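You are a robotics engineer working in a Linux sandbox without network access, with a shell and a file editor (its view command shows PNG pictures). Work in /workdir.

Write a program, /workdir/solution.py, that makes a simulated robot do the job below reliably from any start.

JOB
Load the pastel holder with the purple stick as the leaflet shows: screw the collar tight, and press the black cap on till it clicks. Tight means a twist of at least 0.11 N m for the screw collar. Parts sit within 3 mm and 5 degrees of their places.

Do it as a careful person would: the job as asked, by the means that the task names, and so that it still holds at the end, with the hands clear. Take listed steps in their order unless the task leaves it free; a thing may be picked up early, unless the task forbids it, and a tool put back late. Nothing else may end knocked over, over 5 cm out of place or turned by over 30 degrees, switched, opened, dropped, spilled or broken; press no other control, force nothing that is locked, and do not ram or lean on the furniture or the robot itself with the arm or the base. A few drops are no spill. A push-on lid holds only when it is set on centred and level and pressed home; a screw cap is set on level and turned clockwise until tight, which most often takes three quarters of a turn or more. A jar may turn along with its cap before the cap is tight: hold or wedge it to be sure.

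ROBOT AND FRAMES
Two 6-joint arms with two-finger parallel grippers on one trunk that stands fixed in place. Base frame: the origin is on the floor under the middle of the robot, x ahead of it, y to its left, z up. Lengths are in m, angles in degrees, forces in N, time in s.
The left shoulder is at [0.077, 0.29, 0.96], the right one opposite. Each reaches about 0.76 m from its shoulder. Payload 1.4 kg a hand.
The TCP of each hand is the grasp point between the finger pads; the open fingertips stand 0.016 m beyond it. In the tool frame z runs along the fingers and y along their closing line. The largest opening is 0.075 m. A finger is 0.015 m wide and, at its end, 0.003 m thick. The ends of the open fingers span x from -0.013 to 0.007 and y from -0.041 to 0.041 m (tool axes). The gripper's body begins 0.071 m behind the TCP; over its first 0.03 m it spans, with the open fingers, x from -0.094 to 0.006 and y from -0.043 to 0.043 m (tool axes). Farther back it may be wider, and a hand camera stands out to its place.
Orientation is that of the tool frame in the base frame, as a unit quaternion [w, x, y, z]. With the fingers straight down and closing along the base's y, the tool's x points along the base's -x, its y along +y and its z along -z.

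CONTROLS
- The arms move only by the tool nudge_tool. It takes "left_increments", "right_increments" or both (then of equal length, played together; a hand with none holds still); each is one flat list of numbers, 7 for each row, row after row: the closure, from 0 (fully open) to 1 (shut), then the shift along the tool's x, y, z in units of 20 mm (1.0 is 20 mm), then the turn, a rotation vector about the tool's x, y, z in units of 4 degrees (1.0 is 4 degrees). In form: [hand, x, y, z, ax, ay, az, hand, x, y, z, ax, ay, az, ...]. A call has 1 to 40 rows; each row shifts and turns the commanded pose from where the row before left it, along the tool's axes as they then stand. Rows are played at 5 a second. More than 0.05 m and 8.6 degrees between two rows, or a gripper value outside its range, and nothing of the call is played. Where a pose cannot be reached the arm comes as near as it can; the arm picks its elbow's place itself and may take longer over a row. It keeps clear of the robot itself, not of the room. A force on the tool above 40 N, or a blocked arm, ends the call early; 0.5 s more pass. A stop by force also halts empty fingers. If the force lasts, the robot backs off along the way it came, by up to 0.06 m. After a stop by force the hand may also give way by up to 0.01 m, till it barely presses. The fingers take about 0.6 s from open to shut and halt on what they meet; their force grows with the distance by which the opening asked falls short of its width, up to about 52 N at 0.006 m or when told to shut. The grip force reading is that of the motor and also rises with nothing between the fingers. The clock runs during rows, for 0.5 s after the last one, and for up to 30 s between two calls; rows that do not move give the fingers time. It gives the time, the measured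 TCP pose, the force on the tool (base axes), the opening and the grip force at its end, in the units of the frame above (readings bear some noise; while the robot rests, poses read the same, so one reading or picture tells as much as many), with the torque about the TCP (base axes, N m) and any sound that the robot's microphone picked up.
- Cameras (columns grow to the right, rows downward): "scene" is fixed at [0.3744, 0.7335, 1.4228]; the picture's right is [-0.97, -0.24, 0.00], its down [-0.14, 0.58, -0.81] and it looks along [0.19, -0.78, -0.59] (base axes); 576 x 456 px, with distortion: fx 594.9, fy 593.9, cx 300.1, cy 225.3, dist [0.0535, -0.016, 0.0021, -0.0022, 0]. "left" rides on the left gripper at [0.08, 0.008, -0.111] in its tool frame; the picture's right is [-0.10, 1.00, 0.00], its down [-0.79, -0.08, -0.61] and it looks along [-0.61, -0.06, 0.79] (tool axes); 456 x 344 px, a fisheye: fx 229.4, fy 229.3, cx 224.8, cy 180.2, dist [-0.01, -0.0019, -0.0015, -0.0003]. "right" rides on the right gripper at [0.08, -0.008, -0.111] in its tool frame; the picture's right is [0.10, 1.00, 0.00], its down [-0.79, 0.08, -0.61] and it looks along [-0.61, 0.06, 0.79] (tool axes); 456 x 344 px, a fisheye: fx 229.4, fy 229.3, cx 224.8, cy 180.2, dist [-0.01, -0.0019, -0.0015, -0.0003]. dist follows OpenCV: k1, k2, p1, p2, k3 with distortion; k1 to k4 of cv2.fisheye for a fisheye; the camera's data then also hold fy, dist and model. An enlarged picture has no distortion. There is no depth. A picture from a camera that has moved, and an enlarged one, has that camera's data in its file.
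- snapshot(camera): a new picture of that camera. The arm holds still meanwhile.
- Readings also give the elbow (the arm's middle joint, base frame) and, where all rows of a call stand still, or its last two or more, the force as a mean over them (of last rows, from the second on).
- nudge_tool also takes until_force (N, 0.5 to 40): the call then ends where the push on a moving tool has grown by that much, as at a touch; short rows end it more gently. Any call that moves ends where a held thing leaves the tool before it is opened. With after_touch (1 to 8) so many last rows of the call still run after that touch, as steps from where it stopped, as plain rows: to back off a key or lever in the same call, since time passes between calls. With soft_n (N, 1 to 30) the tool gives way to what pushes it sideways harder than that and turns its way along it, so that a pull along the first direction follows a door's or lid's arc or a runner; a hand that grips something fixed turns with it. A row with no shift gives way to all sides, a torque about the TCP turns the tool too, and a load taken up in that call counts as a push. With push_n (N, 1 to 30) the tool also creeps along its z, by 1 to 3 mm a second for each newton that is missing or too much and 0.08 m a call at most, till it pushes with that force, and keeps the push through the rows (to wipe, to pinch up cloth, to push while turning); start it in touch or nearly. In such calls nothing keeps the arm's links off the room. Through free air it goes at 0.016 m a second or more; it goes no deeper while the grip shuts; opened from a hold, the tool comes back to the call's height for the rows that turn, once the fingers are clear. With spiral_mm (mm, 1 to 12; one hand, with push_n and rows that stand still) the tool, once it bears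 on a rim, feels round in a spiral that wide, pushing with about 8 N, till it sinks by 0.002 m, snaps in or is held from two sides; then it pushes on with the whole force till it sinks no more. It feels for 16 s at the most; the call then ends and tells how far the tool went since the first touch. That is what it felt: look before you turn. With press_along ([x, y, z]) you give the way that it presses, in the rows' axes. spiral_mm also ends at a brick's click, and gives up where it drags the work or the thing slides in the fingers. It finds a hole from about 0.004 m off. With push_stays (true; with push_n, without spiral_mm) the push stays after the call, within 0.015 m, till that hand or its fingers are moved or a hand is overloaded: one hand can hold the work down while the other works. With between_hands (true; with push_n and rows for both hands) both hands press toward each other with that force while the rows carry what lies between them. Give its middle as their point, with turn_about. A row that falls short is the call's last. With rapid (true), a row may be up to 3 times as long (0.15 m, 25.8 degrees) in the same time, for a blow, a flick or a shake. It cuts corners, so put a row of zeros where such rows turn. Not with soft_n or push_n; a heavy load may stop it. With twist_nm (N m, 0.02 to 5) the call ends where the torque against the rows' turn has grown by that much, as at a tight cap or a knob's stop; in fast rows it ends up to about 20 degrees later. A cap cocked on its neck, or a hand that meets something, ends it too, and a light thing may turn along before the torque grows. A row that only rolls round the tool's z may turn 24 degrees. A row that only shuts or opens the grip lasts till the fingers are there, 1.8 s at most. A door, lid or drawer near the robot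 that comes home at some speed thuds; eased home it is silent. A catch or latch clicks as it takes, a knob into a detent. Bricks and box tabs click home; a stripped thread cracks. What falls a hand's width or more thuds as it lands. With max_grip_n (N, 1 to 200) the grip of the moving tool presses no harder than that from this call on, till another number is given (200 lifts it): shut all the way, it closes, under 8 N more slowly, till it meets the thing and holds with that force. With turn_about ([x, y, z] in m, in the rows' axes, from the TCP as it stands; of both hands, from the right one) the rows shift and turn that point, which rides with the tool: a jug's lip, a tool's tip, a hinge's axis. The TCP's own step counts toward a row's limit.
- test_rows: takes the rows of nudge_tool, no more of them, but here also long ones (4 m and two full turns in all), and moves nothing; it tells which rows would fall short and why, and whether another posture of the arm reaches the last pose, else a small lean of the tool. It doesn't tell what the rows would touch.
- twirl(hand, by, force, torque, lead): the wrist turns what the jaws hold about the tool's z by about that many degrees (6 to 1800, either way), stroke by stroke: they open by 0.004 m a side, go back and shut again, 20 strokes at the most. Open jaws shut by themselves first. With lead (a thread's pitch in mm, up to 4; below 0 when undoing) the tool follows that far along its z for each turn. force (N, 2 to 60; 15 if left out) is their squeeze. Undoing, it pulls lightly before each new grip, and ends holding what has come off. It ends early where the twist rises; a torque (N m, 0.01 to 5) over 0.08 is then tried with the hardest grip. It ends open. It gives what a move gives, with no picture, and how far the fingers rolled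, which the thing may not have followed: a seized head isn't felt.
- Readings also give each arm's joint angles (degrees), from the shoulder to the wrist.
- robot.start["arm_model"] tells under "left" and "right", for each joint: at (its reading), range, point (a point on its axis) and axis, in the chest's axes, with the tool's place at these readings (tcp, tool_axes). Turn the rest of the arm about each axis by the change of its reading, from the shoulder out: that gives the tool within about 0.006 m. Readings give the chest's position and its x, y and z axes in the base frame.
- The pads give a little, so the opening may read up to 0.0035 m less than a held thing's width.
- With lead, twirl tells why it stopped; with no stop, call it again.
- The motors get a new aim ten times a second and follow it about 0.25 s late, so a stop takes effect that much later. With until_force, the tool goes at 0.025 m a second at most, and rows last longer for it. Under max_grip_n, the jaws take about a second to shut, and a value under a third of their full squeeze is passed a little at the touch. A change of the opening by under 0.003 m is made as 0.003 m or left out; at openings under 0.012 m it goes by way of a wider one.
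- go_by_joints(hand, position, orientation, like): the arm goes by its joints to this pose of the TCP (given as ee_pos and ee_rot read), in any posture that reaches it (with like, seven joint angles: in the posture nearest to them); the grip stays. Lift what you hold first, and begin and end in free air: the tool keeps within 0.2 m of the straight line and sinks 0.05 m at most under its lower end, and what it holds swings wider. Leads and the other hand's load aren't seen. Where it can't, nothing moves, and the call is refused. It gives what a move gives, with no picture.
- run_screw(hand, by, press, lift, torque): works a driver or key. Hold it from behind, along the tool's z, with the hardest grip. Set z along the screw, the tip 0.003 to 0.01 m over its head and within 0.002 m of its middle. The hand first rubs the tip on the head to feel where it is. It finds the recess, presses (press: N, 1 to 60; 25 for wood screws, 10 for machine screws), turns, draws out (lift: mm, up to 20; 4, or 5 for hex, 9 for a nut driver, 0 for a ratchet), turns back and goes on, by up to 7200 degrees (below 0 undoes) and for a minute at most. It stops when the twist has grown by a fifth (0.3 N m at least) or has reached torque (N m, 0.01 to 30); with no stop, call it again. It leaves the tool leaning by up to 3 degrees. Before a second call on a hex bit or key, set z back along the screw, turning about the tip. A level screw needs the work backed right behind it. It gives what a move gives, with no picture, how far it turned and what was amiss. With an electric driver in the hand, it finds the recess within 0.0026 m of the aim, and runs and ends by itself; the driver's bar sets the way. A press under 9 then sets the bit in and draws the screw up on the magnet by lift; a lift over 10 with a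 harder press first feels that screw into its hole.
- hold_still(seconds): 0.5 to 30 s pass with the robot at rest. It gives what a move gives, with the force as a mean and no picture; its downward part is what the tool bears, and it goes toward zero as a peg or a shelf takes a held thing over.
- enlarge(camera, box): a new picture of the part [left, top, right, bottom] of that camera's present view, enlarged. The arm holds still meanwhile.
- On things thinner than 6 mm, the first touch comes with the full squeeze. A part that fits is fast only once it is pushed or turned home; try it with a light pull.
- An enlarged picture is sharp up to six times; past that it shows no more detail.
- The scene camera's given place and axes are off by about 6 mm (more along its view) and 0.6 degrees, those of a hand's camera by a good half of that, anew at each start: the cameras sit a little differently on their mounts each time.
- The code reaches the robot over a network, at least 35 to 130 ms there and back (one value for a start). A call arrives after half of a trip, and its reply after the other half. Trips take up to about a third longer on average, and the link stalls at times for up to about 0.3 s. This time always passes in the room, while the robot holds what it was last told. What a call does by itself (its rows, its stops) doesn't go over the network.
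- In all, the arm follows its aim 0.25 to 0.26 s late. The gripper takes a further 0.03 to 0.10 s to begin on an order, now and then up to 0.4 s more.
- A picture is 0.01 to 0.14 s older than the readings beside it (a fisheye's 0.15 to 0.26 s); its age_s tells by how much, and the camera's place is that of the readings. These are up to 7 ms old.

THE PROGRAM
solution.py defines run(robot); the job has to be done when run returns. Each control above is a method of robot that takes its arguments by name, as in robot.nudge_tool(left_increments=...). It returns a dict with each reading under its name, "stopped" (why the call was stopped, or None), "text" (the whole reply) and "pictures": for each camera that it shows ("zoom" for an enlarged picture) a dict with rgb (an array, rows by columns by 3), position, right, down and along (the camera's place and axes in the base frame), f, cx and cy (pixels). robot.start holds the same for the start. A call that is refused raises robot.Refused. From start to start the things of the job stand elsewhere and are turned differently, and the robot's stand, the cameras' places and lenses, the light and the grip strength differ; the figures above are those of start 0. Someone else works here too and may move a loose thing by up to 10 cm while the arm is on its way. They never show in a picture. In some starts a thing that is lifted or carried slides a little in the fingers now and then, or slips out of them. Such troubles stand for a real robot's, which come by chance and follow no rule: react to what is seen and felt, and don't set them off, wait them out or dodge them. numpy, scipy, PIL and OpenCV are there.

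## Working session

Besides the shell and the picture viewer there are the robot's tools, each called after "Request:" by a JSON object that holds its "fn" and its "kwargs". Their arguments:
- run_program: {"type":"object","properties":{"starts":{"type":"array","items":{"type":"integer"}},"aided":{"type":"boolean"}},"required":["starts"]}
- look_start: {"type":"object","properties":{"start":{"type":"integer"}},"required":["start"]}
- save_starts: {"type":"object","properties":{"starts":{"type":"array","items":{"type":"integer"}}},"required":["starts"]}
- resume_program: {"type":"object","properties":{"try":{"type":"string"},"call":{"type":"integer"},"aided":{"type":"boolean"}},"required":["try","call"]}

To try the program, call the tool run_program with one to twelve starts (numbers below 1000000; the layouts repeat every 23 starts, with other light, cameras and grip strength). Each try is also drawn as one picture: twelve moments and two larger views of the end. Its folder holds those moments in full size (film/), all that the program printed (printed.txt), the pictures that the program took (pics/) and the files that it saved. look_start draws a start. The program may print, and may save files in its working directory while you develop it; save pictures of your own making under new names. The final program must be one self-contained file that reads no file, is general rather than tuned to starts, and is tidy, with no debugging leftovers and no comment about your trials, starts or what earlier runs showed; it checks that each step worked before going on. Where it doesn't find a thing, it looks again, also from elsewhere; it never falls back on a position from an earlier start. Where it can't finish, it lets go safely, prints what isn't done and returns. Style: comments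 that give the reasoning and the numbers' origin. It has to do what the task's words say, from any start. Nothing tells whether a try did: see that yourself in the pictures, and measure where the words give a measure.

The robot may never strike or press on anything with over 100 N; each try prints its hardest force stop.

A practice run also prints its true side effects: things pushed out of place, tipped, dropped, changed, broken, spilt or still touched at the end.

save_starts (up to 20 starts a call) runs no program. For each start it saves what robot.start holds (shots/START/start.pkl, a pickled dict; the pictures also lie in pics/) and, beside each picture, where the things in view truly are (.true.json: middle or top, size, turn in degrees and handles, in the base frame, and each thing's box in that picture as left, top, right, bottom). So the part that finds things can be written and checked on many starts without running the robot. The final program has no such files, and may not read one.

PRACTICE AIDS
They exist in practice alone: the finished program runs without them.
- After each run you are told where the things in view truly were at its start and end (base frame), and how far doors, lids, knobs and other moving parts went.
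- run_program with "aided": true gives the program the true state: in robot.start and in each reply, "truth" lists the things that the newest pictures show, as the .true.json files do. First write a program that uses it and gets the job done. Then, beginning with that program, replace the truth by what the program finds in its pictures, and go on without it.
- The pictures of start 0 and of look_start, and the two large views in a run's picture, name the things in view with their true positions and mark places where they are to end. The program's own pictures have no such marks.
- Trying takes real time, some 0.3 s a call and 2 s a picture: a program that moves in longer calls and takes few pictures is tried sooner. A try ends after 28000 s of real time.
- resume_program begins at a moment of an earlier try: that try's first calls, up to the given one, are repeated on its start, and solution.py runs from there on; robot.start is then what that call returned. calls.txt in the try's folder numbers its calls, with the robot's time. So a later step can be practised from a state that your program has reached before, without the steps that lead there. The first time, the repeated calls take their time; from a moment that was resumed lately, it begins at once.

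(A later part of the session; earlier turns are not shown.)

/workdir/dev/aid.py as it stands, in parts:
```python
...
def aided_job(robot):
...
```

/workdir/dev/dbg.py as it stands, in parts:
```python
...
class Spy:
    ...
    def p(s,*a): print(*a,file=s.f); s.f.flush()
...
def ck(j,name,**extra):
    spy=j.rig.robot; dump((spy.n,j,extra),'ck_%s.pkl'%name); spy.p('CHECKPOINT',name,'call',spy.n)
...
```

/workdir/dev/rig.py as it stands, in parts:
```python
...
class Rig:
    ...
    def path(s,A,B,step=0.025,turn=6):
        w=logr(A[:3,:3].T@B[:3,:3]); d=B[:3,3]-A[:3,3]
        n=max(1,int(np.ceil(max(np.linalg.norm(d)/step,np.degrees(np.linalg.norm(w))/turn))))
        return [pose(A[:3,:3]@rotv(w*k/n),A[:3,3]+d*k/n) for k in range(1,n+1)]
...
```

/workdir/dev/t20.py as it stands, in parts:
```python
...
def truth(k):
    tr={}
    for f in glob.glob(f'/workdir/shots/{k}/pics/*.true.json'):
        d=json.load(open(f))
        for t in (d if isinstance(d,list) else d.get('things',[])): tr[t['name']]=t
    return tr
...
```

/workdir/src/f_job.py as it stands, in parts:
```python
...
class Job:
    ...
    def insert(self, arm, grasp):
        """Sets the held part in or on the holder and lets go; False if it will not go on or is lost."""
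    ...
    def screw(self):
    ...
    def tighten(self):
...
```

```bash
cd /workdir; cat dev/list.py dev/mont.py; python dev/list.py | head -60; ls shots/0/pics; python dev/mont.py 4 480 380 shots/{4,9,14,16,18,19,0,8,17,20,2,7}/pics/000_scene.png
```

```text
import json,pickle,numpy as np
for s in range(23):
    th={}
    for c in ('scene','left','right'):
        for t in json.load(open(f'shots/{s}/pics/000_{c}.true.json'))['things']:
            th.setdefault(t['name'],t)
    st=pickle.load(open(f'shots/{s}/start.pkl','rb'))
    print('START',s,'scene',st['pictures']['scene']['position'],st['pictures']['scene']['along'],'L',st['left_ee_pos'],'R',st['right_ee_pos'])
    for n in sorted(th):
        t=th[n]
        print('   %-14s'%n[:14],*[t.get(k) for k in ('centre','yaw','tilt','foot_top_z')], t.get('size') if 'board' in n or s<2 else '', {k:v for k,v in t.items() if k not in('name','centre','size','yaw','tilt','foot_top_z','box')} or '')
import sys,numpy as np,cv2
def mont(files,out,cols=3,w=576,h=456,label=True):
    ims=[]
    for f in files:
        im=cv2.imread(f) if isinstance(f,str) else f
        s=min(w/im.shape[1],h/im.shape[0])
        im=cv2.resize(im,None,fx=s,fy=s,interpolation=cv2.INTER_AREA if s<1 else cv2.INTER_CUBIC)
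        c=np.zeros((h,w,3),np.uint8); c[:min(h,im.shape[0]),:min(w,im.shape[1])]=im[:h,:w]
        if label and isinstance(f,str): cv2.putText(c,f.split('/')[-1][:-4],(5,15),0,0.5,(0,0,255),1)
        ims.append(c)
    while len(ims)%cols: ims.append(ims[0]*0)
    cv2.imwrite(out,np.vstack([np.hstack(ims[i:i+cols]) for i in range(0,len(ims),cols)]))
if __name__=='__main__':
    mont(sys.argv[4:],'/workdir/dev/out/m.png',int(sys.argv[1]),int(sys.argv[2]),int(sys.argv[3]))
START 0 scene [0.3744 0.7335 1.4228] [ 0.1923 -0.782  -0.5929] L [0.3094, 0.1246, 1.007] R [0.3081, -0.1276, 1.0055]
   collet         [0.523, 0.067, 0.762] -34.0 0 [0.748, 0.776] [0.02, 0.02, 0.028] 
   holder barrel  [0.617, 0.1, 0.8] -90.0 0 [0.748, 0.853] [0.026, 0.026, 0.105] 
   holder cap     [0.482, -0.055, 0.762] -81.0 90 [0.748, 0.776] [0.028, 0.028, 0.036] 
   loading board  [0.587, 0.1, 0.76] -90.0 0 [0.74, 0.78] [0.44, 0.22, 0.04] 
   orange pastel  [0.587, 0.175, 0.775] -90.0 0 [0.748, 0.803] [0.014, 0.014, 0.055] 
   purple pastel  [0.651, 0.21, 0.775] -68.0 0 [0.748, 0.803] [0.014, 0.014, 0.055] 
   screw collar   [0.517, -0.136, 0.76] -56.0 16 [0.738, 0.781] [0.034, 0.034, 0.031] 
   teal pastel st [0.587, 0.275, 0.775] -90.0 0 [0.748, 0.803] [0.014, 0.014, 0.055] 
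START 1 scene [ 0.1627 -0.2494  1.7674] [ 0.246   0.3106 -0.9182] L [0.292, 0.1629, 1.0056] R [0.2799, -0.4347, 1.003]
   collet         [0.39, -0.039, 0.762] 70.0 0 [0.748, 0.776] [0.02, 0.02, 0.028] 
   holder barrel  [0.467, 0.1, 0.8] -90.0 0 [0.748, 0.853] [0.026, 0.026, 0.105] 
   holder cap     [0.42, -0.149, 0.754] -132.0 90 [0.74, 0.768] [0.028, 0.028, 0.036] 
   loading board  [0.437, 0.1, 0.76] -90.0 0 [0.74, 0.78] [0.44, 0.22, 0.04] 
   orange duster  [0.599, -0.439, 0.755] None None None None {'corners': [[0.485, -0.433, 0.752], [0.63, -0.522, 0.762], [0.681, -0.423, 0.749], [0.543, -0.328, 0.741]], 'top_z': 0.788, 'own_corners': [[0.618, -0.413, 0.741], [0.629, -0.497, 0.741], [0.558, -0.39, 0.741], [0.543, -0.328, 0.741]], 'lies_open': 0.35}
   orange pastel  [0.437, 0.175, 0.775] -90.0 0 [0.748, 0.803] [0.014, 0.014, 0.055] 
   purple pastel  [0.488, 0.288, 0.775] 94.0 0 [0.748, 0.803] [0.014, 0.014, 0.055] 
   red duster     [0.419, -0.603, 0.754] None None None None {'corners': [[0.298, -0.573, 0.741], [0.358, -0.694, 0.741], [0.498, -0.656, 0.741], [0.512, -0.55, 0.748]], 'top_z': 0.783, 'own_corners': [[0.502, -0.542, 0.741], [0.498, -0.656, 0.741], [0.428, -0.717, 0.741], [0.298, -0.573, 0.741]], 'lies_open': 0.42}
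   screw collar   [0.344, 0.058, 0.763] 62.0 0 [0.748, 0.779] [0.034, 0.034, 0.031] 
   teal pastel st [0.437, 0.275, 0.775] -90.0 0 [0.748, 0.803] [0.014, 0.014, 0.055] 
START 2 scene [ 0.4184 -0.7281  1.4335] [ 0.0305  0.7621 -0.6467] L [0.3061, 0.3038, 1.0019] R [0.2827, -0.2765, 1.0052]
   collet         [0.44, -0.296, 0.754] 147.0 0 [0.74, 0.768]  
   holder barrel  [0.517, -0.05, 0.8] -90.0 0 [0.748, 0.853]  
   holder cap     [0.508, -0.259, 0.762] 49.0 90 [0.748, 0.776]  
   loading board  [0.487, -0.05, 0.76] -90.0 0 [0.74, 0.78] [0.44, 0.22, 0.04] 
   orange pastel  [0.487, 0.025, 0.775] -90.0 0 [0.748, 0.803]  
   purple pastel  [0.449, 0.109, 0.775] 121.0 0 [0.748, 0.803]  
   screw collar   [0.415, -0.187, 0.763] -74.0 0 [0.748, 0.779]  
   teal pastel st [0.487, 0.125, 0.775] -90.0 0 [0.748, 0.803]  
   yellow paintin [0.472, 0.585, 0.764] None None None  {'corners': [[0.357, 0.504, 0.742], [0.503, 0.472, 0.745], [0.566, 0.663, 0.747], [0.368, 0.657, 0.749]], 'top_z': 0.81, 'own_corners': [[0.447, 0.612, 0.741], [0.434, 0.564, 0.742], [0.496, 0.494, 0.741], [0.377, 0.663, 0.743]], 'lies_open': 0.25, 'neck': [0.474, 0.626, 0.741]}
START 3 scene [0.0767 0.6549 1.337 ] [ 0.4598 -0.7384 -0.4933] L [0.2579, 0.089, 1.0062] R [0.2526, -0.0969, 1.006]
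   collet         [0.475, -0.028, 0.762] -131.0 0 [0.748, 0.776]  
   holder barrel  [0.517, 0.05, 0.8] -90.0 0 [0.748, 0.853]  
   holder cap     [0.567, -0.114, 0.762] -97.0 90 [0.748, 0.776]  
   loading board  [0.487, 0.05, 0.76] -90.0 0 [0.74, 0.78] [0.44, 0.22, 0.04] 
   orange pastel  [0.487, 0.125, 0.775] -90.0 0 [0.748, 0.803]  
   purple pastel  [0.391, 0.175, 0.775] 81.0 0 [0.748, 0.803]  
   screw collar   [0.483, -0.09, 0.763] 124.0 0 [0.748, 0.779]  
   teal pastel st [0.487, 0.225, 0.775] -90.0 0 [0.748, 0.803]  
START 4 scene [0.3169 0.5868 1.4644] [ 0.1339 -0.6986 -0.7029] L [0.3046, 0.1382, 1.0056] R [0.2764, -0.4404, 1.0033]
   collet         [0.467, 0.023, 0.762] 132.0 0 [0.748, 0.776]  
   holder barrel  [0.517, 0.05, 0.8] -90.0 0 [0.748, 0.853]  
   holder cap     [0.393, -0.01, 0.762] 42.0 90 [0.748, 0.776]  
   loading board  [0.487, 0.05, 0.76] -90.0 0 [0.74, 0.78] [0.44, 0.22, 0.04] 
   orange pastel  [0.487, 0.125, 0.775] -90.0 0 [0.748, 0.803]  
   purple pastel  [0.437, 0.2, 0.775] -143.0 0 [0.748, 0.803]  
   red duster     [0.469, -0.653, 0.754] None None None  {'corners': [[0.348, -0.623, 0.741], [0.408, -0.744, 0.741], [0.548, -0.706, 0.741], [0.562, -0.601, 0.748]], 'top_z': 0.783, 'own_corners': [[0.552, -0.592, 0.741], [0.548, -0.706, 0.741], [0.478, -0.767, 0.741], [0.348, -0.623, 0.741]], 'lies_open': 0.42}
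   screw collar   [0.624, -0.03, 0.756] -91.0 90 [0.732, 0.78]  
   teal pastel st [0.487, 0.225, 0.775] -90.0 0 [0.748, 0.803]  
START 5 scene [ 0.2437 -0.4734  1.5408] [ 0.3092  0.5621 -0.7671] L [0.2637, 0.063, 1.0069] R [0.307, -0.126, 1.0057]
   collet         [0.406, -0.128, 0.762] -86.0 0 [0.748, 0.776]  
   holder barrel  [0.517, 0.0, 0.8] -90.0 0 [0.748, 0.853]  
   holder cap     [0.439, -0.082, 0.762] 34.0 90 [0.748, 0.776]  
   loading board  [0.487, 0.0, 0.76] -90.0 0 [0.74, 0.78] [0.44, 0.22, 0.04] 
   orange pastel  [0.487, 0.075, 0.775] -90.0 0 [0.748, 0.803]  
   purple pastel  [0.537, 0.09, 0.775] -108.0 0 [0.748, 0.803]  
   screw collar   [0.538, -0.064, 0.763] 100.0 0 [0.748, 0.779]  
   teal pastel st [0.487, 0.175, 0.775] -90.0 0 [0.748, 0.803]  
START 6 scene [ 0.1401 -1.0466  1.5535] [ 0.2811  0.7968 -0.5348] L [0.2692, 0.0439, 1.0079] R [0.322, -0.2281, 1.0055]
   collet         [0.448, -0.153, 0.762] 146.0 0 [0.748, 0.776]  
000_left.json
000_left.png
000_left.true.json
000_right.json
000_right.png
000_right.true.json
000_scene.json
000_scene.png
000_scene.true.jsonTraceback (most recent call last):
  File "/workdir/dev/list.py", line 11, in <module>
    print('   %-14s'%n[:14],*[t.get(k) for k in ('centre','yaw','tilt','foot_top_z')], t.get('size') if 'board' in n or s<2 else '', {k:v for k,v in t.items() if k not in('name','centre','size','yaw','tilt','foot_top_z','box')} or '')
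    ~~~~~^^^^^^^^^^^^^^^^^^^^^^^^^^^^^^^^^^^^^^^^^^^^^^^^^^^^^^^^^^^^^^^^^^^^^^^^^^^^^^^^^^^^^^^^^^^^^^^^^^^^^^^^^^^^^^^^^^^^^^^^^^^^^^^^^^^^^^^^^^^^^^^^^^^^^^^^^^^^^^^^^^^^^^^^^^^^^^^^^^^^^^^^^^^^^^^^^^^^^^^^^^^^^^^^^^^^^^^^^^^^^^^^^
BrokenPipeError: [Errno 32] Broken pipe
```

View /workdir/dev/out/m.png

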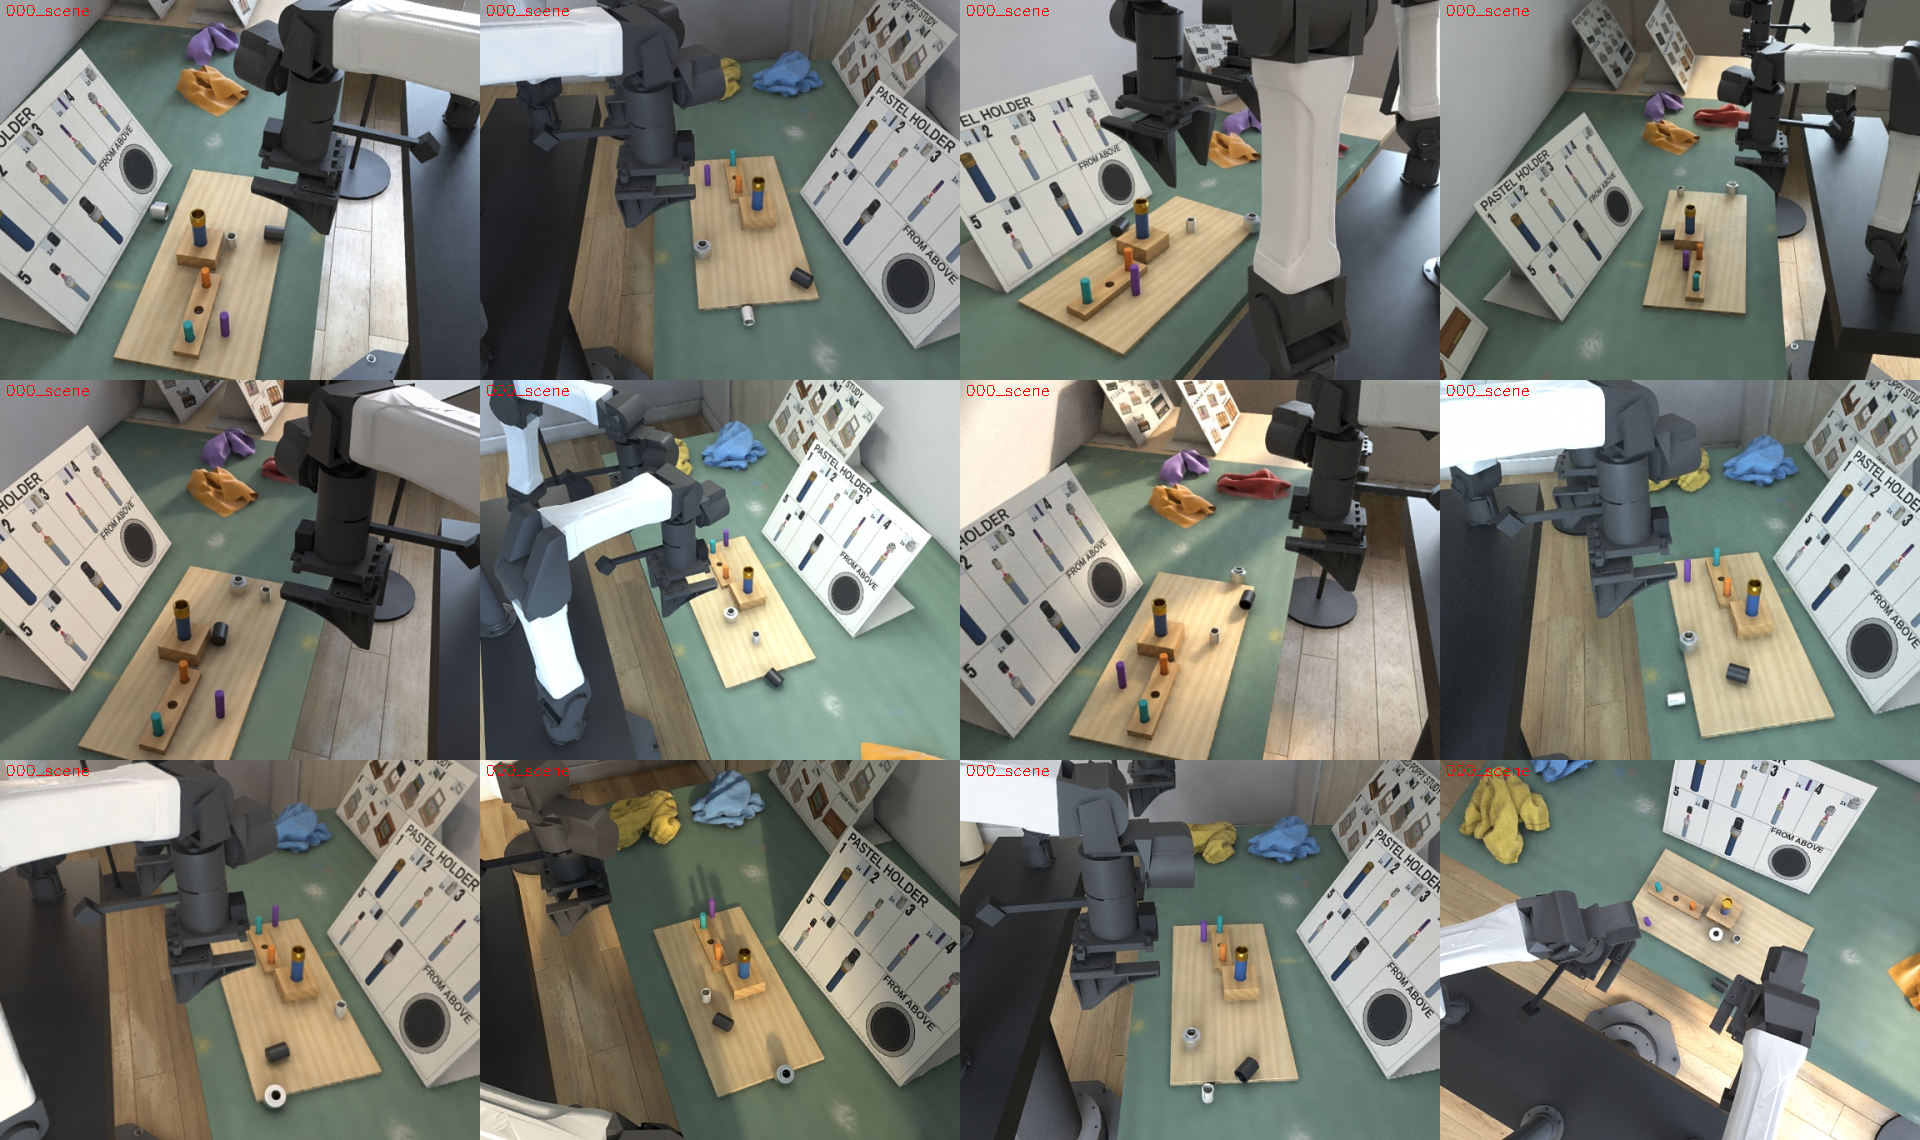

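```bash
cd /workdir; python - <<'E'
import sys; sys.path.insert(0,'dev')
from t20 import *
for k in range(23):
    tr=truth(k); print(k,tr['holder barrel']['centre'][:2],end=' | ')
E
cat > solution.py <<'E'
import sys; sys.path.insert(0,'/workdir/dev')
from aid import *
def run(robot):
    spy,j=aided_job(robot)
    try:
        for shape in (COLLET,STICK,COLLAR): j.fit(shape); ck(j,shape.name.split()[-1])
        j.screw(); ck(j,'screwed'); j.tighten(); ck(j,'tight')
        j.fit(CAP); ck(j,'cap')
    except Exception: spy.p(traceback.format_exc())
E
```

```text
0 [0.617, 0.1] | 1 [0.467, 0.1] | 2 [0.517, -0.05] | 3 [0.517, 0.05] | 4 [0.517, 0.05] | 5 [0.517, 0.0] | 6 [0.567, -0.1] | 7 [0.567, -0.1] | 8 [0.567, 0.0] | 9 [0.517, 0.05] | 10 [0.517, 0.05] | 11 [0.467, -0.1] | 12 [0.517, 0.05] | 13 [0.517, 0.1] | 14 [0.467, 0.05] | 15 [0.517, -0.05] | 16 [0.467, 0.1] | 17 [0.517, 0.0] | 18 [0.567, -0.05] | 19 [0.517, -0.05] | 20 [0.567, 0.0] | 21 [0.567, 0.0] | 22 [0.517, 0.05] | 
```

Request:
{"fn": "run_program", "kwargs": {"starts": [3], "aided": true}}

```text
start 3: the program ran to its end; ended at 637 s after 340 calls; force stops 0; side effects: ph cap is still touched; picture: runs/020_start3/film.png
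truly, at the start (base frame, m): collet middle [0.475, -0.028, 0.762], turned -131.0 degrees; purple pastel stick middle [0.391, 0.175, 0.775], turned 81.0 degrees; screw collar middle [0.483, -0.09, 0.763], turned 124.0 degrees; holder cap middle [0.567, -0.114, 0.762], turned -97.0 degrees; orange pastel stick middle [0.487, 0.125, 0.775], turned -90.0 degrees; holder barrel middle [0.517, 0.05, 0.8], turned -90.0 degrees; loading board middle [0.487, 0.05, 0.76], turned -90.0 degrees; teal pastel stick middle [0.487, 0.225, 0.775], turned -90.0 degrees
truly, at the end (base frame, m): purple pastel stick middle [0.517, 0.05, 0.867], turned -161.0 degrees; screw collar middle [0.517, 0.05, 0.861], turned -97.0 degrees; holder cap middle [0.344, -0.34, 0.95], turned 157.0 degrees; orange duster middle [0.649, -0.489, 0.755], its own corners [[0.668, -0.463, 0.741], [0.679, -0.547, 0.741], [0.608, -0.441, 0.741], [0.593, -0.378, 0.741]], 35% lying open; red duster middle [0.469, -0.653, 0.754], its own corners [[0.552, -0.592, 0.741], [0.548, -0.706, 0.741], [0.478, -0.767, 0.741], [0.348, -0.623, 0.741]], 42% lying open; holder barrel middle [0.517, 0.05, 0.8], turned 41.0 degrees; loading board middle [0.488, 0.05, 0.76], turned -90.0 degrees
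```

```bash
cd /workdir; grep -v '^   #' runs/020_start3/log.txt | cut -c1-260; ls runs/020_start3
```

```text
mount 92 [ 0.1 -2.1 -2.1]
cal 130 [-3.5 -2.7  0.4] [ 25.2 -22.7 -15.6]
cal 119 [ 2.7  1.4 -1.5] [-2.2 -6.4 -1.2]
cal 122 [-2.5  0.4 -0.2] [-3.2  2.2 -3.8]
mount 91 [-0.2 -0.8 -0.7]
cal 97 [-0.  -1.6  4.5] [-2.2 12.2 -5.1]
cal 101 [ 3.8 -3.2 -1.3] [ 3.5 -4.4  6.9]
cal 107 [-1.3  0.1 -1.1] [-0.6  0.8  4.1]
> fit collet #16
> plan collet[475. -28. 762.][  0.   0. 100.] #17
< plan (right, T[-4.2 -2.4 14.3] z[ 52.7  30.4 -79.3] x[-68.7 -39.7 -60.9], T[-3.7 -3.1 14.3] z[ 46.6  39.1 -79.3] x[-60.8 -51.  -60.9], None) cpu 0.7
> take right collet[475. -28. 762.][  0.   0. 100.] T[-4.2 -2.4 14.3] z[ 52.7  30.4 -79.3] x[-68.7 -39.7 -60.9] #17
  confirm 1 0.717102360560175 165 collet[474.8 -26.7 761.5][  1.    1.4 100. ]
   TRUE collet [475. -28. 762.] y-131 t0 |
  < aim 0.0004 cpu 0.0
  < sink -0.0003 cpu 0.0
< take True cpu 0.2
> insert right T[-3.7 -3.1 14.3] z[ 46.6  39.1 -79.3] x[-60.8 -51.  -60.9] #31
  FIT 2 [47.4 75.2]
        collet[514.9  47.8 876.7][  0.6   2.2 100. ] true [516.  45. 877.] 0
        barrel[516.6  52.6 800.4][  0.1   1.2 100. ] true [517.  50. 800.] 0
  < aim 0.0004 cpu 0.0
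  < sink -0.0027 cpu 0.0
< insert True cpu 0.5
   TRUE collet [517.  50. 851.] y-120 t0 | stick [391. 175. 775.] y81 t0 | collar [483. -90. 763.] y124 t0 | cap [ 570. -114.  762.] y-8 t90 | barrel [517.  50. 800.] y-90 t0 | board [487.  50. 760.] y-90 t0 |
< fit None cpu 1.4
CHECKPOINT collet call 49
> fit purple stick #49
> plan stick[391. 175. 775.][  0.   0. 100.] #50
< plan (left, T[-4.6  1.7 22.3] z[ 57.2 -20.8 -79.3] x[-74.6  27.1 -60.9], T[-4.2  2.4 22.3] z[ 52.7 -30.4 -79.3] x[-68.7  39.7 -60.9], None) cpu 0.8
> take left stick[391. 175. 775.][  0.   0. 100.] T[-4.6  1.7 22.3] z[ 57.2 -20.8 -79.3] x[-74.6  27.1 -60.9] #50
  confirm 1 0.9438041469241589 123 stick[390.8 175.3 774.4][ -1.2   0.3 100. ]
   TRUE stick [391. 175. 775.] y81 t0 |
  < aim 0.0001 cpu 0.0
  < sink -0.0023 cpu 0.0
< take True cpu 0.2
> insert left T[-4.2  2.4 22.3] z[ 52.7 -30.4 -79.3] x[-68.7  39.7 -60.9] #61
  FIT 4 [80.1 80.4 64.5]
        stick[516.9  50.7 901.3][  1.7  -0.9 100. ] true [516.  53. 902.] 2
        barrel[518.2  48.1 799.1][ -0.4  -0.1 100. ] true [517.  50. 800.] 0
        collet[517.5  48.2 849.9][ -0.2  -0.3 100. ] true [517.  50. 851.] 0
  < aim 0.0004 cpu 0.0
  < sink -0.0007 cpu 0.0
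< insert True cpu 0.5
   TRUE collet [517.  50. 851.] y-120 t0 | stick [516.  50. 867.] y70 t0 | collar [483. -90. 763.] y124 t0 | cap [ 570. -114.  762.] y-8 t90 | barrel [517.  50. 800.] y-90 t0 | board [487.  50. 760.] y-90 t0 |
< fit None cpu 1.5
CHECKPOINT stick call 79
> fit collar #79
> plan collar[483. -90. 763.][  0.   0. 100.] #80
< plan (left, T[-3.1  2.6  4.9] z[ 38.3 -32.1 -86.6] x[-66.3  55.7 -50. ], T[-3.5  2.   4.9] z[ 43.3 -25.  -86.6] x[-75.   43.3 -50. ], None) cpu 0.6
> take left collar[483. -90. 763.][  0.   0. 100.] T[-3.1  2.6  4.9] z[ 38.3 -32.1 -86.6] x[-66.3  55.7 -50. ] #80
  confirm 1 0.6688121583846324 237 collar[483.  -90.  763.6][ -0.7  -0.2 100. ]
   TRUE collar [483. -90. 763.] y124 t0 |
  < aim 0.0004 cpu 0.0
  < sink -0.0036 cpu 0.0
< take True cpu 0.2
> insert left T[-3.5  2.   4.9] z[ 43.3 -25.  -86.6] x[-75.   43.3 -50. ] #92
  FIT 6 [70.5 73.3 64.5 84.8]
        collar[514.4  49.7 919.1][  1.7  -0.3 100. ] true [515.  51. 919.] 1
        barrel[517.4  48.3 800.3][ -0.6   0.2 100. ] true [517.  50. 800.] 0
        collet[516.8  48.5 851.1][ -0.8   0.1 100. ] true [517.  50. 851.] 0
        stick[516.3  48.6 868.4][ -0.7   0.1 100. ] true [516.  50. 867.] 0
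  < aim 0.0010 cpu 0.0
  < sink -0.0010 cpu 0.0
  < aim 0.0005 cpu 0.0
  < sink -0.0007 cpu 0.0
< insert True cpu 0.5
   TRUE collet [517.  49. 851.] y-119 t0 | stick [517.  50. 867.] y72 t0 | collar [517.  50. 865.] y135 t0 | cap [ 570. -114.  762.] y-8 t90 | barrel [517.  50. 800.] y-88 t0 | board [487.  50. 760.] y-90 t0 |
< fit None cpu 1.4
CHECKPOINT collar call 121
> screw #121
> sweep [610.9 785.4] 2.0071 #121
< sweep (left, 0.7854, 0.5236, -1.4835) cpu 0.1
< screw None cpu 3.1
   TRUE collet [517.  50. 851.] y53 t0 | stick [517.  50. 867.] y-116 t0 | collar [517.  50. 861.] y-40 t0 | cap [ 570. -115.  762.] y-8 t90 | barrel [517.  50. 800.] y83 t0 | board [487.  50. 760.] y-90 t0 |
CHECKPOINT screwed call 194
> tighten #194
> sweep [523.6 610.9 698.1] 0.6981 #194
< sweep (left, 0.5236, -0.2618, -0.9599) cpu 0.2
< tighten (0.3400, 0.3300) cpu 0.5
   TRUE collet [517.  50. 851.] y7 t0 | stick [517.  50. 867.] y-164 t0 | collar [517.  50. 861.] y-98 t0 | cap [ 570. -115.  762.] y-8 t90 | barrel [517.  50. 800.] y39 t0 | board [488.  50. 760.] y-90 t0 |
CHECKPOINT tight call 213
> fit cap #213
> plan cap[ 567. -114.  762.][-12.2 -99.3   0. ] #214
< plan (right, T[1.2 6.8 8. ] z[-15.  -85.3 -50. ] x[  8.7  49.2 -86.6], T[-5.3 -4.5  8. ] z[ 66.3  55.7 -50. ] x[-38.3 -32.1 -86.6], None) cpu 0.3
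> take right cap[ 567. -114.  762.][-12.2 -99.3   0. ] T[1.2 6.8 8. ] z[-15.  -85.3 -50. ] x[  8.7  49.2 -86.6] #214
  confirm 1 0.9159833390453478 122 cap[ 570.1 -113.7  755.8][-14.2 -99.    2.1]
  confirm -1 0.6894470689464742 122 cap[ 570.  -114.1  757. ][14.  99.   3.6]
   TRUE cap [ 570. -115.  762.] y-8 t90 |
  < aim 0.0007 cpu 0.0
  < sink 0.0056 cpu 0.0
< take True cpu 0.4
> insert right T[-5.3 -4.5  8. ] z[ 66.3  55.7 -50. ] x[-38.3 -32.1 -86.6] #227
  FIT 8 [59.4 77.5  0.  79.5 63.8]
        cap[509.   43.4 918.5][ 2.3  2.7 99.9] true [511.  41. 918.] 2
        barrel[515.7  52.2 800.7][ -0.2   0.9 100. ] true [517.  50. 800.] 0
        collet[515.5  52.6 851.2][ -0.4   0.8 100. ] true [517.  50. 851.] 0
        stick[515.3  52.8 867.5][ -1.2   0.2 100. ] true [517.  50. 867.] 0
        collar[515.7  52.8 860.8][ -0.7   0.3 100. ] true [517.  50. 861.] 0
  < aim 0.0011 cpu 0.0
  < sink -0.0034 cpu 0.0
  < aim 0.0001 cpu 0.0
  < sink 0.0046 cpu 0.0
  FIT 9 [60.4 74.8  0.  80.5 64.6]
        cap[514.6  50.8 918.1][  0.1   0.4 100. ] true [517.  49. 918.] 2
        barrel[515.6  51.3 800.1][ -0.5   0.9 100. ] true [517.  50. 800.] 0
        collet[515.3  51.7 850.9][ -0.6   0.7 100. ] true [517.  50. 851.] 0
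        stick[514.9  51.8 867.8][ -0.6   0.3 100. ] true [517.  50. 867.] 0
        collar[515.5  51.8 860.2][ -0.8   0.3 100. ] true [517.  50. 861.] 0
  < aim 0.0009 cpu 0.0
  < sink -0.0006 cpu 0.0
  < aim 0.0006 cpu 0.0
  < sink 0.0053 cpu 0.0
  FIT 10 [60.1 73.4  0.  78.7 64.4]
        cap[515.1  51.6 920. ][  0.3  -0.2 100. ] true [517.  50. 920.] 2
        barrel[515.8  51.  800.3][ -0.6   0.9 100. ] true [517.  50. 800.] 0
        collet[515.5  51.5 851.1][ -0.6   0.7 100. ] true [517.  50. 851.] 0
        stick[515.2  51.6 868. ][ -0.8   0.5 100. ] true [517.  50. 867.] 0
        collar[515.7  51.6 860.4][ -0.8   0.5 100. ] true [517.  50. 861.] 0
  < aim 0.0006 cpu 0.0
  < sink 0.0006 cpu 0.0
  < aim 0.0003 cpu 0.0
  < sink 0.0054 cpu 0.0
  FIT 11 [58.3 73.   0.  80.  64.6]
        cap[515.8  50.5 919.4][  0.4   0.4 100. ] true [518.  49. 919.] 2
        barrel[515.9  50.8 800.2][ -0.6   0.9 100. ] true [517.  50. 800.] 0
        collet[515.6  51.3 851. ][ -0.6   0.7 100. ] true [517.  50. 851.] 0
        stick[515.3  51.4 867.9][ -0.4   0.8 100. ] true [517.  50. 867.] 0
        collar[515.8  51.4 860.3][ -0.9   0.4 100. ] true [517.  50. 861.] 0
  < aim 0.0010 cpu 0.0
  < sink 0.0006 cpu 0.0
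  < aim 0.0006 cpu 0.0
  < sink 0.0053 cpu 0.0
  FIT 12 [60.1 72.   0.  76.5 64.7]
        cap[515.8  49.7 918.7][  0.5  -0.2 100. ] true [518.  48. 918.] 2
        barrel[516.3  51.6 800.3][ -1.2   0.1 100. ] true [517.  50. 800.] 0
        collet[515.7  51.7 851.1][ -1.    0.2 100. ] true [517.  50. 851.] 0
        stick[515.3  51.7 868. ][ -0.3   0.  100. ] true [517.  50. 867.] 0
        collar[515.7  51.7 860.4][ -0.9   0.4 100. ] true [517.  50. 861.] 0
  < aim 0.0002 cpu 0.0
  < sink -0.0014 cpu 0.0
  < aim 0.0002 cpu 0.0
  < sink 0.0056 cpu 0.0
< insert False cpu 2.2
   TRUE collet [517.  50. 851.] y7 t0 | stick [517.  50. 867.] y-161 t0 | collar [517.  50. 861.] y-97 t0 | cap [519.  48. 921.] y-167 t2 | barrel [517.  50. 800.] y41 t0 | board [488.  50. 760.] y-90 t0 |
> plan cap[519.  48. 921.][-3.4 -0.8 99.9] #331
< plan (left, T[-4.2  2.4 10.3] z[ 52.7 -30.4 -79.3] x[-68.7  39.7 -60.9], T[-4.2  2.4 10.3] z[ 52.7 -30.4 -79.3] x[-68.7  39.7 -60.9], None) cpu 0.5
> take left cap[519.  48. 921.][-3.4 -0.8 99.9] T[-4.2  2.4 10.3] z[ 52.7 -30.4 -79.3] x[-68.7  39.7 -60.9] #331
  confirm 1 0.2077482142796868 124 cap[515.9  39.4 922.5][ -0.9   1.7 100. ]
   TRUE cap [ 346. -335.  950.] y158 t39 |
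< take False cpu 1.6
> plan cap[ 346. -335.  950.][-58.3  23.6  77.7] #336
< plan (left, T[-5.5  3.2  8.9] z[ 68.7 -39.7 -60.9] x[-52.7  30.4 -79.3], T[-5.5  3.2  8.9] z[ 68.7 -39.7 -60.9] x[-52.7  30.4 -79.3], None) cpu 0.6
> take left cap[ 346. -335.  950.][-58.3  23.6  77.7] T[-5.5  3.2  8.9] z[ 68.7 -39.7 -60.9] x[-52.7  30.4 -79.3] #336
  confirm 1 0.15682735429991707 91 cap[ 346.3 -334.   950.1][-57.8  23.7  78. ]
   TRUE cap [ 344. -340.  950.] y157 t39 |
< take False cpu 1.5
> plan cap[ 344. -340.  950.][-57.9  24.6  77.7] #340
< plan (left, T[-6.   3.5  8. ] z[ 75.  -43.3 -50. ] x[-43.3  25.  -86.6], T[-6.   3.5  8. ] z[ 75.  -43.3 -50. ] x[-43.3  25.  -86.6], None) cpu 0.6
> take left cap[ 344. -340.  950.][-57.9  24.6  77.7] T[-6.   3.5  8. ] z[ 75.  -43.3 -50. ] x[-43.3  25.  -86.6] #340
Traceback (most recent call last):
  File "solution.py", line 8, in run
    j.fit(CAP); ck(j,'cap')
    ~~~~~^^^^^
  File "/workdir/dev/dbg.py", line 84, in g
    t=time.process_time(); r=f(self,*a,**k); spy.p('<' if cls is S.Job else '  <',n,fmt(r),'cpu %.1f'%(time.process_time()-t))
                             ~^^^^^^^^^^^^^
  File "/tmp/sol_cat_1000.py", line 1338, in fit
    if not self.take(arm, part, grasp):
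           ~~~~~~~~~^^^^^^^^^^^^^^^^^^
  File "/workdir/dev/dbg.py", line 84, in g
    t=time.process_time(); r=f(self,*a,**k); spy.p('<' if cls is S.Job else '  <',n,fmt(r),'cpu %.1f'%(time.process_time()-t))
                             ~^^^^^^^^^^^^^
  File "/tmp/sol_cat_1000.py", line 1207, in take
    self.travel(arm, shifted(T, 0.045 * way_out(T)))
    ~~~~~~~~~~~^^^^^^^^^^^^^^^^^^^^^^^^^^^^^^^^^^^^^
  File "/tmp/sol_cat_1000.py", line 1140, in travel
    arm.follow(route(arm, goal, self.load(arm), self.things() + self.other(arm).solids()))
               ~~~~~^^^^^^^^^^^^^^^^^^^^^^^^^^^^^^^^^^^^^^^^^^^^^^^^^^^^^^^^^^^^^^^^^^^^^
  File "/tmp/sol_cat_1000.py", line 1058, in route
    raise Trouble(f'the {arm.hand} arm finds no clear way to {goal[:3, 3].round(3)}')
sol.Trouble: the left arm finds no clear way to [ 0.3 -0.3  1. ]

calls.txt
ck_collar.pkl
ck_collet.pkl
ck_screwed.pkl
ck_stick.pkl
ck_tight.pkl
film
film.png
fit001.jpg
fit002.jpg
fit002.pkl
fit003.jpg
fit004.jpg
fit004.pkl
fit005.jpg
fit006.jpg
fit006.pkl
fit007.jpg
fit008.jpg
fit008.pkl
fit009.jpg
fit009.pkl
fit010.jpg
fit010.pkl
fit011.jpg
fit011.pkl
fit012.jpg
fit012.pkl
fit013.jpg
fit014.jpg
log.txt
pics
printed.txt
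solution.py
```

View /workdir/runs/020_start3/film.png

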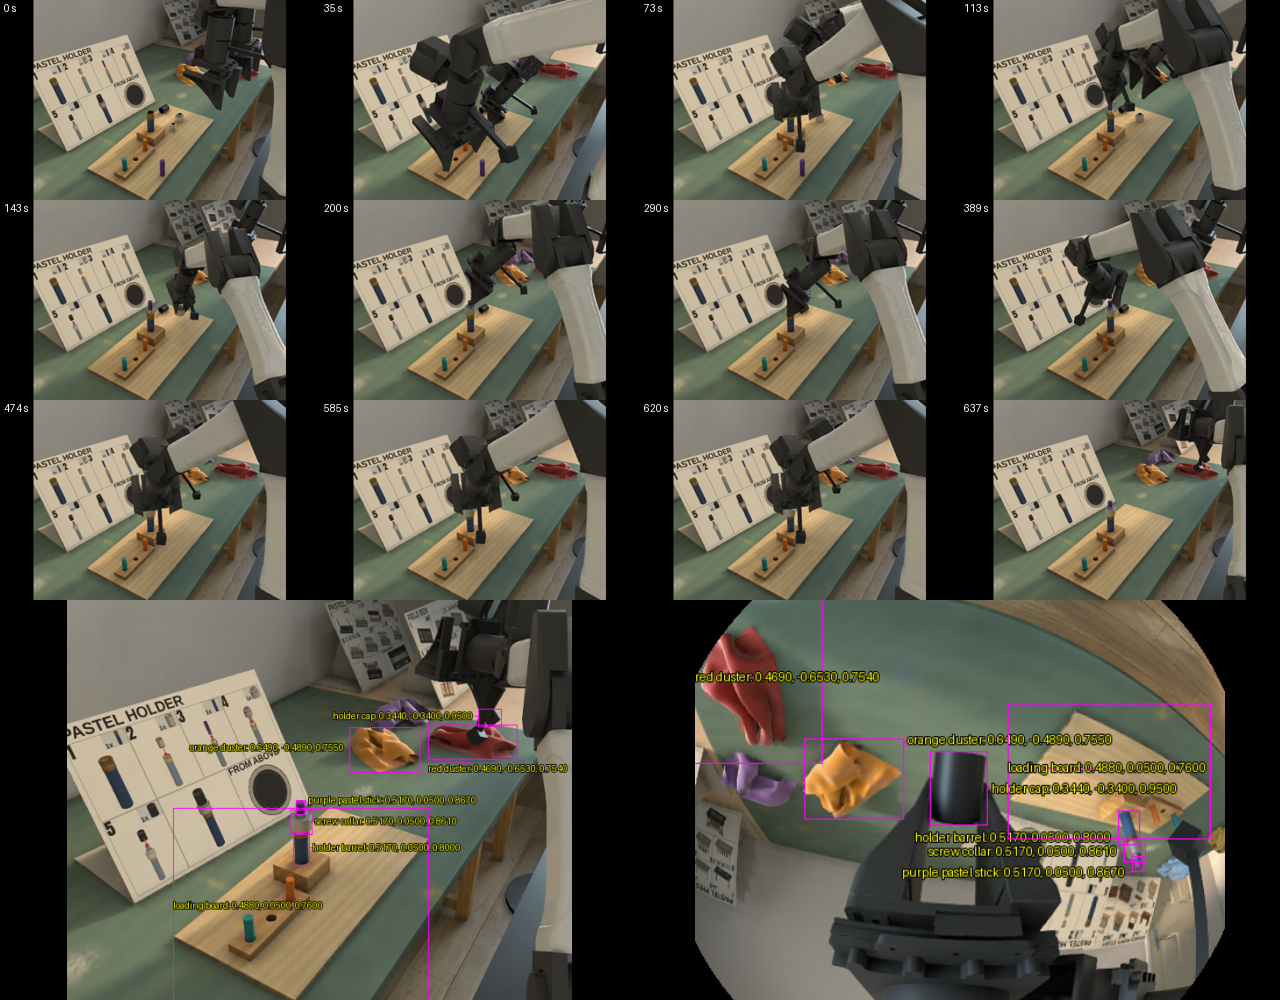

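```bash
cd /workdir; sed -n '/^> insert right T\[-5.3/,/FIT 9/p' runs/020_start3/log.txt | cut -c1-220; ls -l --time-style=full-iso runs/008_start22/ runs/008_start8 runs/020_start3 | grep -E 'solution.py|film.png|log.txt|fit001'; cat shots/0/pics/000_scene.true.json | head -c 600
```

```text
> insert right T[-5.3 -4.5  8. ] z[ 66.3  55.7 -50. ] x[-38.3 -32.1 -86.6] #227
   #228 t460 r [509.1  48.5 956.1] F [ 0.6 -0.8 -0.9] M [0.04, 0.02, -0.03] op 27/16  
   #229 t461 r [506.1  47.2 938. ] F [ 0.  -0.6  1. ] M [0.0, 0.04, -0.03] op 27/16  
   #231 t464 l [439.2 126.1 920.5] F [-0.3 -0.3 -0.4] M [0.04, 0.01, 0.01] op 75/0  
  FIT 8 [59.4 77.5  0.  79.5 63.8]
        cap[509.   43.4 918.5][ 2.3  2.7 99.9] true [511.  41. 918.] 2
        barrel[515.7  52.2 800.7][ -0.2   0.9 100. ] true [517.  50. 800.] 0
        collet[515.5  52.6 851.2][ -0.4   0.8 100. ] true [517.  50. 851.] 0
        stick[515.3  52.8 867.5][ -1.2   0.2 100. ] true [517.  50. 867.] 0
        collar[515.7  52.8 860.8][ -0.7   0.3 100. ] true [517.  50. 861.] 0
   #235 t467 r [513.1  56.1 951.1] F [-0.  -0.4 -0.3] M [0.04, 0.0, 0.0] op 27/16  
   #236 t468 r [513.   56.3 951.2] F [0.1 0.4 0.2] M [0.0, -0.04, 0.0] op 27/16  
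  < aim 0.0011 cpu 0.0
   #237 t471 r [512.   55.8 926.1] F [-1.3 -1.7  0.6] M [-0.01, -0.05, -0.05] op 27/16  
   #238 t472 r [512.2  55.7 926.6] F [-1.  -0.7  0.2] M [-0.02, -0.04, -0.01] op 27/16  
  < sink -0.0034 cpu 0.0
   #239 t474 r [511.5  55.9 918.4] F [ 0.2 -0.5 -0.4] M [0.0, 0.0, 0.03] op 27/16  
   #240 t476 r [513.4  56.3 920.6] F [-0.5 -0.6 -0.3] M [0.01, -0.03, 0.02] op 27/16  
   #241 t477 r [513.9  55.9 920.7] F [-0.8 -0.7 -0.2] M [0.04, -0.02, -0.02] op 27/16  
   #242 t479 r [513.5  56.3 920.7] F [-1.  -0.9 -0.1] M [0.02, -0.03, 0.03] op 27/16  
   #243 t481 r [513.5  56.5 920.8] F [-0.7 -0.3  0.1] M [0.01, 0.02, -0.02] op 27/16  
   #244 t483 r [512.8  56.5 919.8] F [-1.  -1.1 -0.2] M [0.03, -0.09, -0.01] op 27/17  
   #245 t485 r [512.7  56.8 919.8] F [-0.9 -0.3 -0. ] M [0.03, -0.01, 0.0] op 27/16  
  < aim 0.0001 cpu 0.0
   #246 t487 r [513.4  57.4 913.7] F [-1.8 -1.1  1.9] M [-0.05, 0.03, 0.0] op 27/16  
   #247 t488 r [514.3  58.1 913.7] F [-3.  -2.3  2.7] M [-0.02, 0.09, -0.01] op 27/16  
   #248 t489 r [515.1  59.  913.4] F [-3.7 -2.5  2.7] M [-0.02, 0.01, -0.03] op 27/16  
   #249 t491 r [515.7  58.7 915.2] F [-0.6 -0.3  0.5] M [-0.02, 0.03, -0.01] op 27/16  
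  < sink 0.0046 cpu 0.0
   #250 t494 r [511.7  55.2 938.6] F [ 0.7 -1.4 -0.9] M [0.04, -0.03, 0.0] op 27/16  
  FIT 9 [60.4 74.8  0.  80.5 64.6]
-rw-r--r-- 1 agent agent 995400 1970-01-01 00:00:00.000000000 +0000 film.png
-rw-r--r-- 1 agent agent    861 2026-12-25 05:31:27.719143786 +0000 log.txt
-rw-r--r-- 1 agent agent   1637 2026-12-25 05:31:07.414264997 +0000 solution.py
-rw-r--r-- 1 agent agent  1402695 1970-01-01 00:00:00.000000000 +0000 film.png
-rw-r--r-- 1 agent agent     2104 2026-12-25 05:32:15.055145516 +0000 log.txt
-rw-r--r-- 1 agent agent     1637 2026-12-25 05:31:06.421111186 +0000 solution.py
-rw-r--r-- 1 agent agent  1346007 1970-01-01 00:00:00.000000000 +0000 film.png
-rw-r--r-- 1 agent agent    37453 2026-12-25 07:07:40.754398177 +0000 fit001.jpg
-rw-r--r-- 1 agent agent    34956 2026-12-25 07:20:23.771382673 +0000 log.txt
-rw-r--r-- 1 agent agent      350 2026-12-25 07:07:10.917626965 +0000 solution.py
{"time_s": 0.0, "things": [{"name": "collet", "centre": [0.523, 0.067, 0.762], "size": [0.02, 0.02, 0.028], "yaw": -34.0, "tilt": 0, "foot_top_z": [0.748, 0.776], "box": [299, 296, 312, 318]}, {"name": "purple pastel stick", "centre": [0.651, 0.21, 0.775], "size": [0.014, 0.014, 0.055], "yaw": -68.0, "tilt": 0, "foot_top_z": [0.748, 0.803], "box": [187, 337, 200, 371]}, {"name": "screw collar", "centre": [0.517, -0.136, 0.76], "size": [0.034, 0.034, 0.031], "yaw": -56.0, "tilt": 16, "foot_top_z": [0.738, 0.781], "box": [324, 224, 343, 245]}, {"name": "holder cap", "centre": [0.482, -0.055, 0.7
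```

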